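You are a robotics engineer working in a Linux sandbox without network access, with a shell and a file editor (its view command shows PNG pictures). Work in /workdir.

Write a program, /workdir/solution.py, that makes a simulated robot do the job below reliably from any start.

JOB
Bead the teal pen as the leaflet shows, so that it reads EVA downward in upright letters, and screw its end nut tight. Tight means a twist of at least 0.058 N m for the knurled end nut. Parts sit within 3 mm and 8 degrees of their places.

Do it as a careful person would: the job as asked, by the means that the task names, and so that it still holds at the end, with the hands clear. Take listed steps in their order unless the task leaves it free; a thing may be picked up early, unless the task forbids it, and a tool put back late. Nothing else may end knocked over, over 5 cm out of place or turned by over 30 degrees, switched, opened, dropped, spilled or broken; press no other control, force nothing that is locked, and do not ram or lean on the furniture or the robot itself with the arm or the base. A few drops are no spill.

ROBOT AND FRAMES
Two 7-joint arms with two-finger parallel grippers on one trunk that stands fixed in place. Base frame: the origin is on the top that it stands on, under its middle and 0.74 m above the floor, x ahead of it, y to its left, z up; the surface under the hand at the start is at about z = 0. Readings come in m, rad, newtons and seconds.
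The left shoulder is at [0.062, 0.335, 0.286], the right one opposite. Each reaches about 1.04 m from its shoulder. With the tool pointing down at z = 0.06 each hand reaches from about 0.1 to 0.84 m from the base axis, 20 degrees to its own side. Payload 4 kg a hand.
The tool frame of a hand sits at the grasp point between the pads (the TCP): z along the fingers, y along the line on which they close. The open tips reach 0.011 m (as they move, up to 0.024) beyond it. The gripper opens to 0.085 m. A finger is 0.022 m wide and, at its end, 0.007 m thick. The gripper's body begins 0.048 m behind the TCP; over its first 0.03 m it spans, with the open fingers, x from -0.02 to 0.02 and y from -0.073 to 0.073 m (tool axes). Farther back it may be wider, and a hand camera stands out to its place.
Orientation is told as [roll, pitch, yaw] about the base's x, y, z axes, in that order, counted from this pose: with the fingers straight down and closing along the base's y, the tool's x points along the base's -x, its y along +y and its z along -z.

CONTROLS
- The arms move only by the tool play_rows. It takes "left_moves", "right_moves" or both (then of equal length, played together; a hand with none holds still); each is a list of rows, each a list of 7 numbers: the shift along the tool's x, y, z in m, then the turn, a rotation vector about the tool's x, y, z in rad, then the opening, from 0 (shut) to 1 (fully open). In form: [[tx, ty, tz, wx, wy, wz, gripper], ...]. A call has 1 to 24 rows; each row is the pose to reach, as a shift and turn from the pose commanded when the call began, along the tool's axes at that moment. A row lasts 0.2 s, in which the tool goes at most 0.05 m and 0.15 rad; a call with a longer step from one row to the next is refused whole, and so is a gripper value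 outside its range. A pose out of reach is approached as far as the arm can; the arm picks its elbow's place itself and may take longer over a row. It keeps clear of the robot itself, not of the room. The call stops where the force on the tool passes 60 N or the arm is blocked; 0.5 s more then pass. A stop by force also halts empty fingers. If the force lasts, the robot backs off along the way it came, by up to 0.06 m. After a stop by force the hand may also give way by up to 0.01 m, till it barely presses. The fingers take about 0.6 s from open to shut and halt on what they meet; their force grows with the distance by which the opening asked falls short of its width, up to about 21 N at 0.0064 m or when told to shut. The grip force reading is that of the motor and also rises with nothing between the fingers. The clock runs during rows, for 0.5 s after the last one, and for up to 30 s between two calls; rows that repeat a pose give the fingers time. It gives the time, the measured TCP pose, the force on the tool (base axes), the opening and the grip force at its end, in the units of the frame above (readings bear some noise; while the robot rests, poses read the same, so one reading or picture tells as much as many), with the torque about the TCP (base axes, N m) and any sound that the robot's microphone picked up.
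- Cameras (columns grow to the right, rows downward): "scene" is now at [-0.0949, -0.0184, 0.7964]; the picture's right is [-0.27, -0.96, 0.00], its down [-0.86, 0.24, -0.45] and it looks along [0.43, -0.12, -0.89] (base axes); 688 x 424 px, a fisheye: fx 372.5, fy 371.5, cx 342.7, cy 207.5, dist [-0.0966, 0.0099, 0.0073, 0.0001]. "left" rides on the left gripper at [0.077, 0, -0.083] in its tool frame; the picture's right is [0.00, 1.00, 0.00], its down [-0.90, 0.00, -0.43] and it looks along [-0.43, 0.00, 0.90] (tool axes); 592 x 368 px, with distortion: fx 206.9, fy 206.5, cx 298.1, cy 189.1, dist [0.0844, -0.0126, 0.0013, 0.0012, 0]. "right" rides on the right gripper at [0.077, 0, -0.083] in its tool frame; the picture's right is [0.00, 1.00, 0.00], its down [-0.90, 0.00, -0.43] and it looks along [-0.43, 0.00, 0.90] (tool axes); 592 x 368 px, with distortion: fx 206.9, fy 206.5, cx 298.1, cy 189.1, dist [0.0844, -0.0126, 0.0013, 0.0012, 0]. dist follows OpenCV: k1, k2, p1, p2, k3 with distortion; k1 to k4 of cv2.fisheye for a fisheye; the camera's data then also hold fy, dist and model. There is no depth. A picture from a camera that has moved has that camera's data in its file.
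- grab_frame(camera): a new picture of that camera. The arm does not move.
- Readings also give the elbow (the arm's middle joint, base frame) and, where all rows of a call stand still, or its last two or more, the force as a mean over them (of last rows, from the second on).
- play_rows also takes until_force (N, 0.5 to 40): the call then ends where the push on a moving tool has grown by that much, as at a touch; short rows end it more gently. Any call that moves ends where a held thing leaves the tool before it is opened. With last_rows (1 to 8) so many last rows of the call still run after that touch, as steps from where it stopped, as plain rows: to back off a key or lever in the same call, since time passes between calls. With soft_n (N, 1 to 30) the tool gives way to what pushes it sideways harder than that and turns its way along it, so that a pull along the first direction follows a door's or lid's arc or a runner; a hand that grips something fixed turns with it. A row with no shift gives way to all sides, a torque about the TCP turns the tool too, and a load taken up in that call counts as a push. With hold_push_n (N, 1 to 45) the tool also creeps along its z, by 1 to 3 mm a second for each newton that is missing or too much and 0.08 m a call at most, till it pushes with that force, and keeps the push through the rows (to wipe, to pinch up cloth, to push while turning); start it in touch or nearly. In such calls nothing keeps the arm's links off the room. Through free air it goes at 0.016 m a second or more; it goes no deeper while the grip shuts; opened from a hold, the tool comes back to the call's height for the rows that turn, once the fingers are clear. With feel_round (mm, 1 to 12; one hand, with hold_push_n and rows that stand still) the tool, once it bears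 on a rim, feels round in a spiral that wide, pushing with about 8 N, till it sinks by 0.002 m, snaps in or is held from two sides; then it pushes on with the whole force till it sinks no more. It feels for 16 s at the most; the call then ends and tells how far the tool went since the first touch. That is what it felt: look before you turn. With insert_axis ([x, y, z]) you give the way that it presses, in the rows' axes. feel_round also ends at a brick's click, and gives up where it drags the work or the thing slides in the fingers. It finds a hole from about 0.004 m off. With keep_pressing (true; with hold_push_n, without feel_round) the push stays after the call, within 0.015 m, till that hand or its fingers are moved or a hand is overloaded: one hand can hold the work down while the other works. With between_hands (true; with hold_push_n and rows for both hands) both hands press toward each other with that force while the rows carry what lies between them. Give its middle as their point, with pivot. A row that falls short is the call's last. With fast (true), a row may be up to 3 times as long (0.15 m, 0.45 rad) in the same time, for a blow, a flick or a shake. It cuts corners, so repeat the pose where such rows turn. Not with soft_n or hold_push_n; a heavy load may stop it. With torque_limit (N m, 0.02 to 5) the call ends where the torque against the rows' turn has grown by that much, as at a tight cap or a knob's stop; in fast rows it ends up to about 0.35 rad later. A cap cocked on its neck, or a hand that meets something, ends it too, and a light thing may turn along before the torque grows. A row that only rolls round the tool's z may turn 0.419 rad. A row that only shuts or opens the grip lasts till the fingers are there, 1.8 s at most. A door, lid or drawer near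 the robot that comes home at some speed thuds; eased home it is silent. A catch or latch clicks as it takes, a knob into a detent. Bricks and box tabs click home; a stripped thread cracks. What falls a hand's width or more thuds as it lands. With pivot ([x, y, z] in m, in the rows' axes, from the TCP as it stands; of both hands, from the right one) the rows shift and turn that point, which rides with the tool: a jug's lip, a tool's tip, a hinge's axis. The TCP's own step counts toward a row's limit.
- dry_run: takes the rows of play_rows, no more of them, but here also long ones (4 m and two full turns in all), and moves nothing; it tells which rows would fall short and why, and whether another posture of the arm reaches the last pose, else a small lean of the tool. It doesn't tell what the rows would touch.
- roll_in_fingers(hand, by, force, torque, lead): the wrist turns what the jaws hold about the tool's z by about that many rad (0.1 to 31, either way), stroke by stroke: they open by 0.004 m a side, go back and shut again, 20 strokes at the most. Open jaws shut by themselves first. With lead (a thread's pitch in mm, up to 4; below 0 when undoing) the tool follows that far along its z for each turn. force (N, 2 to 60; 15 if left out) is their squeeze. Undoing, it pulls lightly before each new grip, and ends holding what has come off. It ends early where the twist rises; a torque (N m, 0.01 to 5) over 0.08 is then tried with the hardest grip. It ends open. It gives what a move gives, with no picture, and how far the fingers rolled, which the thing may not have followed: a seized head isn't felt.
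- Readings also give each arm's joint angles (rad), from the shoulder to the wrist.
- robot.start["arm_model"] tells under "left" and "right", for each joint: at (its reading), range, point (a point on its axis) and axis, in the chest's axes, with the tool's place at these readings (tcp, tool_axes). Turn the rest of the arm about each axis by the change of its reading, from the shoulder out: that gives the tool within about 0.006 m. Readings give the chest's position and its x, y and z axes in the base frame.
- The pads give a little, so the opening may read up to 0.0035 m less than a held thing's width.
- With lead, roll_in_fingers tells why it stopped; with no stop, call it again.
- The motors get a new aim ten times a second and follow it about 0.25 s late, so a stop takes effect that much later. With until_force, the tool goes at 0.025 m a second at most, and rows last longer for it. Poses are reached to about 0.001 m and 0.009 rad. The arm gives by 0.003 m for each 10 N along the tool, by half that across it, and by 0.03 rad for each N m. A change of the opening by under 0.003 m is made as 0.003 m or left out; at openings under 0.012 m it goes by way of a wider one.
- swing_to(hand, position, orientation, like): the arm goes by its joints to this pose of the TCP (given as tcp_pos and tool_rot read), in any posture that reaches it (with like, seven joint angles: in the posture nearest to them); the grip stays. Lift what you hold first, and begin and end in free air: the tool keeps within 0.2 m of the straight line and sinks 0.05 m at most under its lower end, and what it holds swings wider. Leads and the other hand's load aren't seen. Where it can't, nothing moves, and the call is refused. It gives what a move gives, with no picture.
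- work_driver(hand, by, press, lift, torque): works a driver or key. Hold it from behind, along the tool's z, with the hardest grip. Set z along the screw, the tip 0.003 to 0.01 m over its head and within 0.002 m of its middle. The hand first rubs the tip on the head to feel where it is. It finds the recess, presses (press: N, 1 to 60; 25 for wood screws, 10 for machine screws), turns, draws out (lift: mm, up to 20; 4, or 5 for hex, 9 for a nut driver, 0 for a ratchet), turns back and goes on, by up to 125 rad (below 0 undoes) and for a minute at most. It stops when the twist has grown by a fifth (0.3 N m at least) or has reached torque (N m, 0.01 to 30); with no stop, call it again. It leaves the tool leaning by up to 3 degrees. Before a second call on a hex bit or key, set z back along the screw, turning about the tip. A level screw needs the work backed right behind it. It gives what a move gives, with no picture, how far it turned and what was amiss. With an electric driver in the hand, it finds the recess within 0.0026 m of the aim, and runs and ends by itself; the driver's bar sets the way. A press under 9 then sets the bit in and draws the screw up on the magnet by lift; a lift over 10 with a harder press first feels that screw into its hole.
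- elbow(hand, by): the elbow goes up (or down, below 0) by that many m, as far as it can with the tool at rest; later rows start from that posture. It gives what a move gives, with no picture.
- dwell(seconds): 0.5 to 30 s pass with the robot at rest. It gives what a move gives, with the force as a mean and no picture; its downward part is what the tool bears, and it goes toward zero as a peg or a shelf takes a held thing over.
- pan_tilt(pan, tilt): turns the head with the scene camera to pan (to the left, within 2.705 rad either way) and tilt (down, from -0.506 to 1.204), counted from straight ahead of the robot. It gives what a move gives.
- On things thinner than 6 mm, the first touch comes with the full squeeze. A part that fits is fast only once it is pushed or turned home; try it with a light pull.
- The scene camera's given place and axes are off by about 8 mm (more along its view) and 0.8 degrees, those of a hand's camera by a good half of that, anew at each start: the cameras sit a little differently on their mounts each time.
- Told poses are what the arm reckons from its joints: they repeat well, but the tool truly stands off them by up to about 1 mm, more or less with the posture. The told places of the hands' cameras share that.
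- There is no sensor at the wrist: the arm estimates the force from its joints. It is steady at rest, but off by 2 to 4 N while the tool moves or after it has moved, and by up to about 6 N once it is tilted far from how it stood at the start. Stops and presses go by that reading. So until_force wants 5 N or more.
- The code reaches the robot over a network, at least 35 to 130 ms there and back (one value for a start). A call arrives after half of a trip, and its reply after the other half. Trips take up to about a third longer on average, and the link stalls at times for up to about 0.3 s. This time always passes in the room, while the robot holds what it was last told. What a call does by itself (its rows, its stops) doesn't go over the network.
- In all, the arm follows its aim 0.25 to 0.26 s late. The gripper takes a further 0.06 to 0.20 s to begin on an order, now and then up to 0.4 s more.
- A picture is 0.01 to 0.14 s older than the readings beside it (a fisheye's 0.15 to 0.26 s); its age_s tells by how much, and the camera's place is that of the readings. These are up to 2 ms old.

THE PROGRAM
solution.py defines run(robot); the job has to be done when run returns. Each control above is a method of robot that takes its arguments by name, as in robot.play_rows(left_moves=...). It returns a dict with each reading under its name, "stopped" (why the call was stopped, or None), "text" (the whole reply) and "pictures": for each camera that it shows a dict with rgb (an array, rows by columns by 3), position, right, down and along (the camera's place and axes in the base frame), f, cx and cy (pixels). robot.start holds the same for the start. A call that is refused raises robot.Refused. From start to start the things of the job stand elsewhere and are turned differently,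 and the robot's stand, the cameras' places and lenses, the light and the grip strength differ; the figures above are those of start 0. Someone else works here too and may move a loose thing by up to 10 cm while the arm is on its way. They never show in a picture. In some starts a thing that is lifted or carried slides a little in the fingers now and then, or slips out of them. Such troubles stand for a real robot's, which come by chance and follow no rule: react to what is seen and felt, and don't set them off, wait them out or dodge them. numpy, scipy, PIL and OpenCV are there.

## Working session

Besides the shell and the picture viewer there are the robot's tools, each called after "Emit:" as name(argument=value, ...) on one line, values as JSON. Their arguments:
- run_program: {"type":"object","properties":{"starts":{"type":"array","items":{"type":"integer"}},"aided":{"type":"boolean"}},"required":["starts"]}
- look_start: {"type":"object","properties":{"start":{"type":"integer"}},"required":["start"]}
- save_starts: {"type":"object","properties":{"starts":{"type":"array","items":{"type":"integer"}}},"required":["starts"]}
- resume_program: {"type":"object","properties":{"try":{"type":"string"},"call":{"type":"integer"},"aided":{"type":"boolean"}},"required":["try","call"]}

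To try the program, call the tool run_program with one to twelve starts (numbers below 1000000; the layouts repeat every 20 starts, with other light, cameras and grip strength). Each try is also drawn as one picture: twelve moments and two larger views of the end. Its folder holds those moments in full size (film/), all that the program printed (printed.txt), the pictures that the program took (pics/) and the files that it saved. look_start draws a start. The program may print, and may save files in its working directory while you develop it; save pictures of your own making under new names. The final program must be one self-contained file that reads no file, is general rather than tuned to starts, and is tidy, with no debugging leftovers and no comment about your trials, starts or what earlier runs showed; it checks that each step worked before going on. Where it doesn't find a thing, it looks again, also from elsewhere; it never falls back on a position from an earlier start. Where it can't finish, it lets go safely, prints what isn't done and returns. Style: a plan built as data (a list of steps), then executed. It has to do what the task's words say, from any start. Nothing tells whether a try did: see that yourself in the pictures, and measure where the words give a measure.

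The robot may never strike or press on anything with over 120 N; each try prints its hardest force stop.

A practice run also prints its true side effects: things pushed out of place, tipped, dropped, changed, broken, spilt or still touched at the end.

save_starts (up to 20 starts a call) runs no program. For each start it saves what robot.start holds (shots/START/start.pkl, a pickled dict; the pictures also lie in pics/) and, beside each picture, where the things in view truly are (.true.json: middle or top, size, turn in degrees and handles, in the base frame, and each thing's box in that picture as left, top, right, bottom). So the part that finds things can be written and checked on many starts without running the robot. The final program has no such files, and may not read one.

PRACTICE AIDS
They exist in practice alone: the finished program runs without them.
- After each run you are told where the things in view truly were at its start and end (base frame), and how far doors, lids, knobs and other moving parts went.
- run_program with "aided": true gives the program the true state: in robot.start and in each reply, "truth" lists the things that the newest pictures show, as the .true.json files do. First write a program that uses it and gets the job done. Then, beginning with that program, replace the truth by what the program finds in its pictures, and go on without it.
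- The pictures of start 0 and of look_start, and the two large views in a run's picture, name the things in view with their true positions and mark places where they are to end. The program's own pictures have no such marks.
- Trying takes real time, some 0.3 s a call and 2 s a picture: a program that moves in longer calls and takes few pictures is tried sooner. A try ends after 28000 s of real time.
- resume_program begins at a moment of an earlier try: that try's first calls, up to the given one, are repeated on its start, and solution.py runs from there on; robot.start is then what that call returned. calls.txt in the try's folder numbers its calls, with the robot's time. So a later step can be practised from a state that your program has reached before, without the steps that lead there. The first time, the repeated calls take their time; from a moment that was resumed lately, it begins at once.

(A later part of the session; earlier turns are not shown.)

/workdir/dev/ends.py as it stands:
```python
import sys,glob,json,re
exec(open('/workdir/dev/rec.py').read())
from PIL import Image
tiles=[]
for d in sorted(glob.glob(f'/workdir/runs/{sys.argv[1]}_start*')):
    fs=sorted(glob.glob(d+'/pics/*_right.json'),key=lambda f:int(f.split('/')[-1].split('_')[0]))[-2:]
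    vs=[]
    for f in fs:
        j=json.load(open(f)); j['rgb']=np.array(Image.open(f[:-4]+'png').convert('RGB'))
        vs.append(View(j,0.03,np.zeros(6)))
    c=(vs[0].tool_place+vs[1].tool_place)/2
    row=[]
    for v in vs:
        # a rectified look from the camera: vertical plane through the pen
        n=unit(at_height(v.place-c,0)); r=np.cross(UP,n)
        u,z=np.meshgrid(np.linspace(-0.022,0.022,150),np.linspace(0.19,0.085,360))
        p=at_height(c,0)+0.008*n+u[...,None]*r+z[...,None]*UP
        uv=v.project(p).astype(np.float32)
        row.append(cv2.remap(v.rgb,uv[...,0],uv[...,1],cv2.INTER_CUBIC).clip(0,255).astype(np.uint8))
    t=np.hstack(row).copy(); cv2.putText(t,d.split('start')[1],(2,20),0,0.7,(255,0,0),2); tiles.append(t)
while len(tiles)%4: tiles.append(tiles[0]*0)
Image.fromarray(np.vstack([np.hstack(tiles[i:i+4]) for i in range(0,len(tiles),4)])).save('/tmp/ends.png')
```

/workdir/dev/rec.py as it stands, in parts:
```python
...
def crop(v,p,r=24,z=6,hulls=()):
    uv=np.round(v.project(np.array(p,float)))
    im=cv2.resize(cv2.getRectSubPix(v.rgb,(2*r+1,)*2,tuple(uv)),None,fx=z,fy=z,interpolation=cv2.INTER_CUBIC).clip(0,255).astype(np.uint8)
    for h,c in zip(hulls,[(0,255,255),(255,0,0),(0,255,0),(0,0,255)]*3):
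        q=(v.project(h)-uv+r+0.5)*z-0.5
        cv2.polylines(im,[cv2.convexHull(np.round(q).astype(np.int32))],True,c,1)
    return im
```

```bash
cd /workdir && cmp solution.py /tmp/final_039.py && echo same && python3 dev/ends.py 041 && python3 dev/faces.py 041; cat runs/041_start659606/printed.txt; sed -n 70,190p runs/041_start659606/calls.txt | awk '{printf "%s:%s:%s ", $1,$2,substr($4,1,4)}'; echo; ls runs/041_start659606/pics | grep png | tr '\n' ' ' | sed 's/_right.png//g'
```

```text
same
613 A up 0.78 down 0.49; V up 0.82 down 0.57; E up 0.73 down 0.57;
814 A up 0.76 down 0.47; V up 0.77 down 0.55; E up 0.71 down 0.62;
015 A up 0.73 down 0.50; V up 0.77 down 0.61; E up 0.73 down 0.65;
216 A up 0.81 down 0.47; V up 0.82 down 0.60; E up 0.74 down 0.56;
402 A up 0.81 down 0.50; V up 0.82 down 0.58; E up 0.77 down 0.62;
606 A up 0.52 down 0.45; V up 0.60 down 0.52; E up 0.55 down 0.49;
009 A up 0.77 down 0.36; V up 0.78 down 0.55; E up 0.71 down 0.56;
807 A up 0.73 down 0.43; V up 0.81 down 0.57; E up 0.72 down 0.63;
210 A up 0.59 down 0.40; V up 0.80 down 0.50; E up 0.79 down 0.62;
012 A up 0.82 down 0.49; V up 0.82 down 0.60; E up 0.74 down 0.57;
411 A up 0.61 down 0.35; V up 0.75 down 0.50; E up 0.74 down 0.58;
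218 A up 0.55 down 0.51; V up 0.45 down 0.43; E up 0.56 down 0.48;
thread the E: the fingers missed the white E cube
thread the E: the fingers met something on the way to the white E cube
thread the E: the right arm was stopped: the held thing left the tool
thread the E: the white E cube slid in the fingers
Done.
70:111.8:grab 71:112.8:play 72:112.8:grab 73:113.5:dry_ 74:115.2:play 75:116.9:play 76:118.5:play 77:118.5:grab 78:119.5:play 79:121.3:play 80:121.3:grab 81:123.3:play 82:125.1:play 83:125.8:play 84:127.5:play 85:129.3:play 86:130.8:play 87:130.8:grab 88:134.1:play 89:136.8:play 90:136.9:grab 91:137.6:dry_ 92:140.5:play 93:142.1:play 94:143.6:play 95:143.7:grab 96:144.7:play 97:146.5:play 98:147.4:play 99:149.8:play 100:152.1:play 101:156.3:play 102:160.4:play 103:160.5:grab 104:161.2:dry_ 105:164.9:play 106:168.5:play 107:170.0:play 108:171.3:play 109:171.4:grab 110:172.4:play 111:174.2:play 112:174.2:grab 113:176.0:play 114:177.0:play 115:179.3:play 116:180.9:play 117:181.1:dry_ 118:184.8:play 119:186.3:play 120:188.7:play 121:189.8:play 122:192.0:play 123:193.5:play 124:194.3:play 125:195.6:play 126:197.2:play 127:200.9:play 128:200.9:grab 129:201.7:dry_ 130:203.1:play 131:204.4:play 132:204.5:grab 133:205.5:play 134:207.1:play 135:207.1:grab 136:209.0:play 137:211.7:play 138:213.5:play 139:215.3:play 140:216.2:play 141:216.3:grab 142:219.6:play 143:222.3:play 144:222.4:grab 145:223.2:dry_ 146:226.3:play 147:227.5:play 148:229.1:play 149:229.2:grab 150:230.2:play 151:231.7:play 152:231.8:grab 153:233.6:play 154:234.7:play 155:237.3:play 156:238.6:play 157:238.9:dry_ 158:241.0:play 159:242.2:play 160:244.5:play 161:245.7:play 162:247.6:play 163:249.2:play 164:249.9:play 165:251.2:play 166:252.4:play 167:255.7:play 168:259.1:play 169:259.1:grab 170:259.9:dry_ 171:262.0:play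 172:264.1:play 173:264.1:grab 174:265.1:play 175:266.9:play 176:266.9:grab 177:268.8:play 178:271.6:play 179:272.9:play 180:272.9:grab 181:274.9:play 182:274.9:grab 183:276.0:play 184:277.1:play 185:277.2:grab 186:277.9:play 187:279.3:play 188:279.3:grab 189:280.1:play 190:281.5:play 
000_left.png 000 000_scene.png 008 010 012 015 019 022 027 030 035 037 041 044 052 054 057 061 065 070 073 076 083 085 088 093 097 105 109 114 124 131 135 153 157 161 167 171 176 180 199 203 206 211 213 216 219 222 233 235 237 242 245 249 251 254 261 263 265 269 272 278 280 283 286 293 295 297 301 306 309 319 321 325 328 366 368 
```

View /tmp/ends.png

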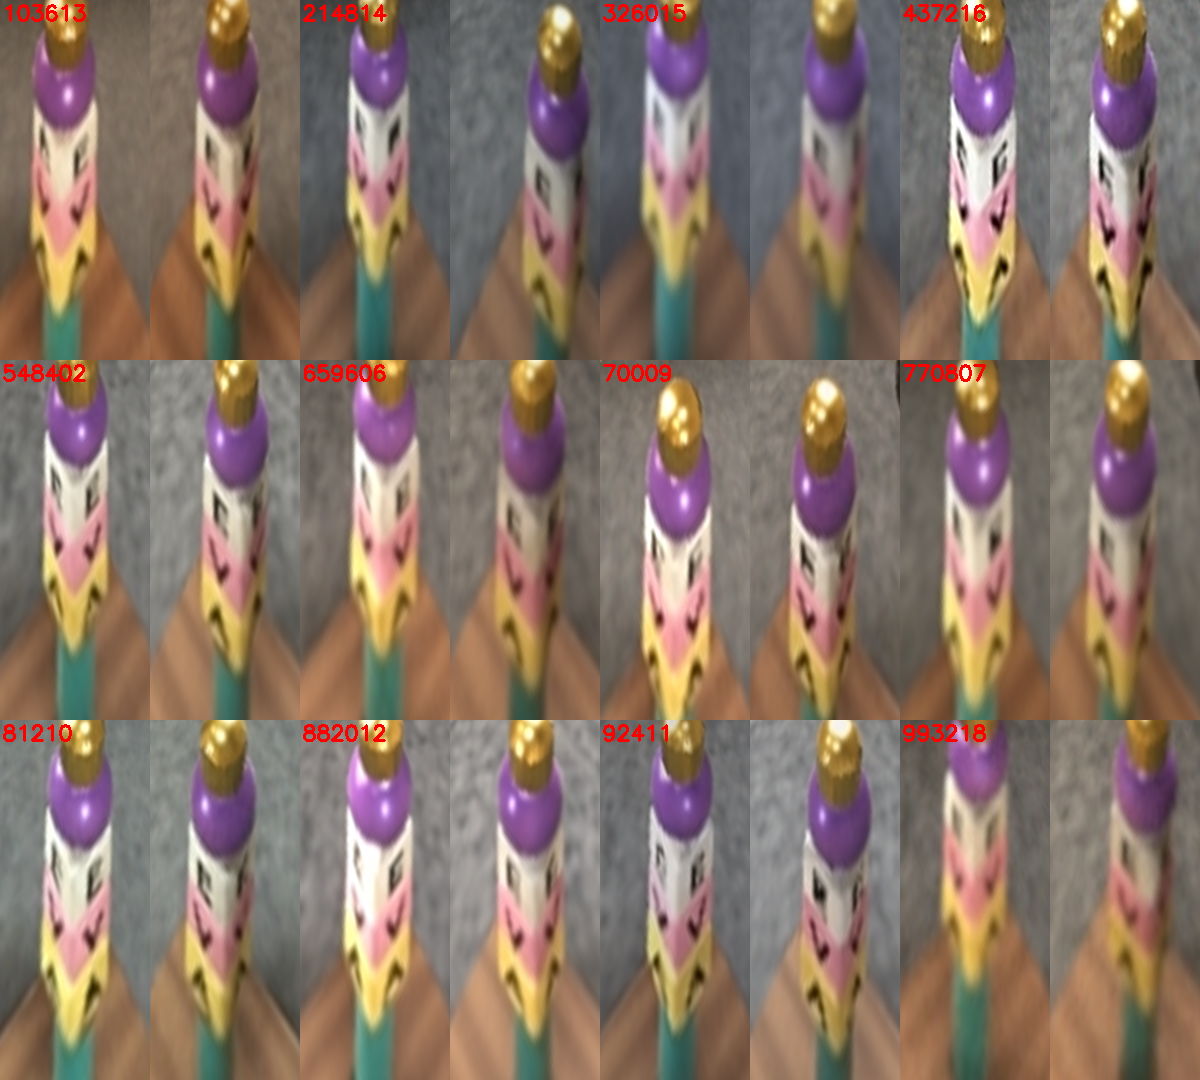

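```bash
cd /workdir && python3 - <<'E'
from PIL import Image, ImageDraw
names=['083','085','088','093','097','105','109','114','124']
S=Image.new('RGB',(3*440,3*330))
for i,n in enumerate(names):
    im=Image.open(f'runs/041_start659606/pics/{n}_right.png').convert('RGB').crop((166,100,430,298)).resize((440,330),Image.BICUBIC)
    ImageDraw.Draw(im).text((5,5),n,fill=(255,0,0))
    S.paste(im,((i%3)*440,(i//3)*330))
S.save('/tmp/s606.png')
E
for r in 039 040 041; do for d in runs/${r}_start*; do echo "$(basename $d) out=$(grep -c 'left the tool\|slipped out' $d/printed.txt) slid=$(grep -c 'slid in' $d/printed.txt) gone=$(grep -c 'no longer' $d/printed.txt) other=$(grep -vc 'left the tool\|slipped out\|slid in\|no longer\|Done' $d/printed.txt) done=$(grep -c '^Done' $d/printed.txt)"; done; done | awk '{for(i=2;i<=NF;i++){split($i,a,"="); s[a[1]]+=a[2]; if(a[2]>0)n[a[1]]++}} END{for(k in s) print k, "events", s[k], "tries", n[k]; print NR, "tries"}'
```

```text
other events 2 tries 1
gone events 12 tries 12
slid events 4 tries 4
out events 34 tries 15
done events 36 tries 36
36 tries
```

View /tmp/s606.png

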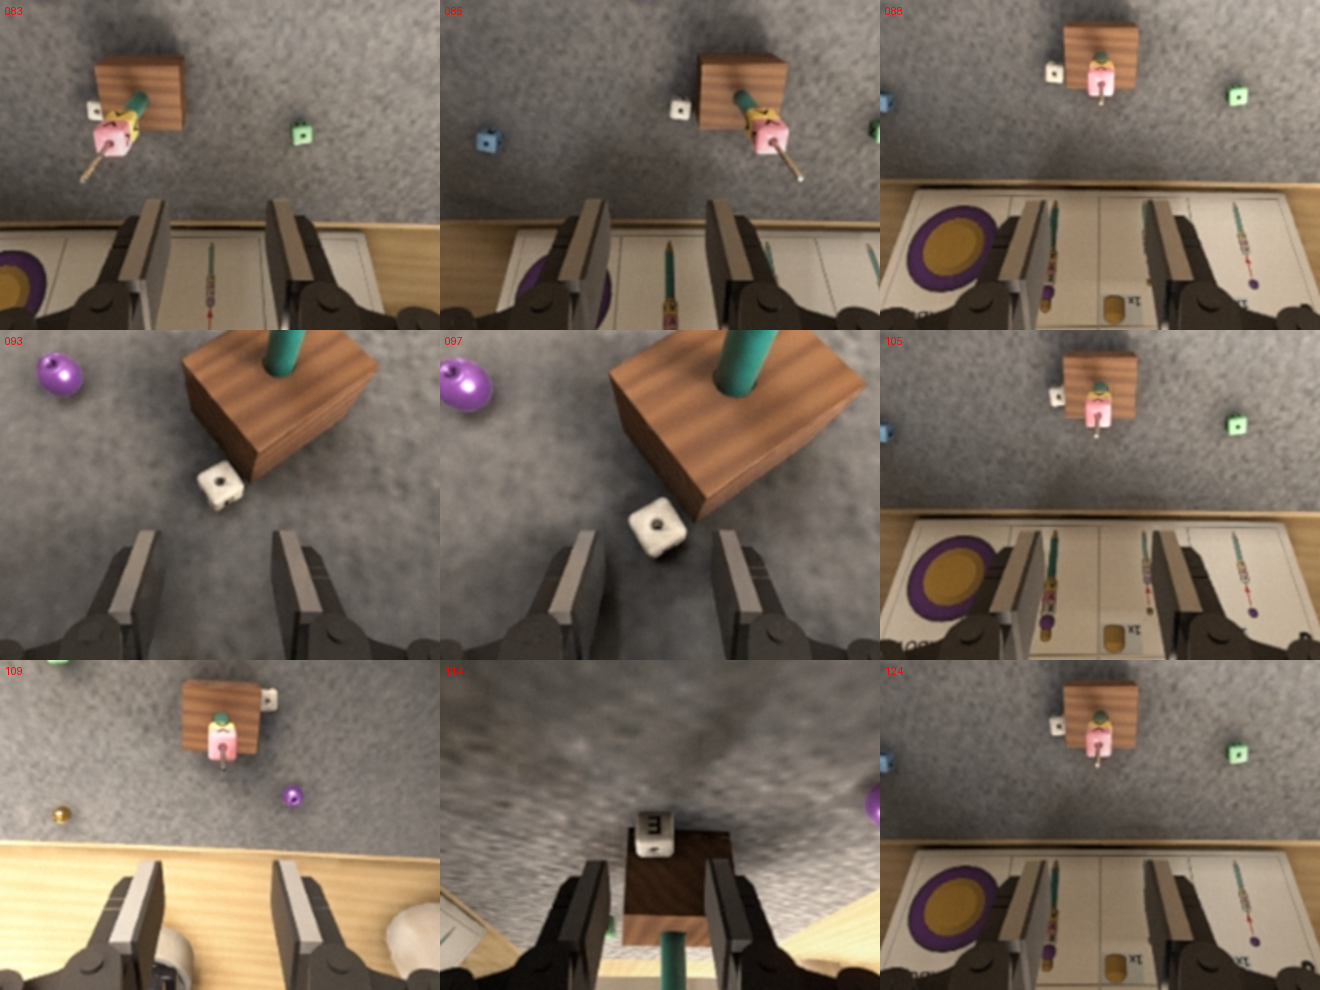

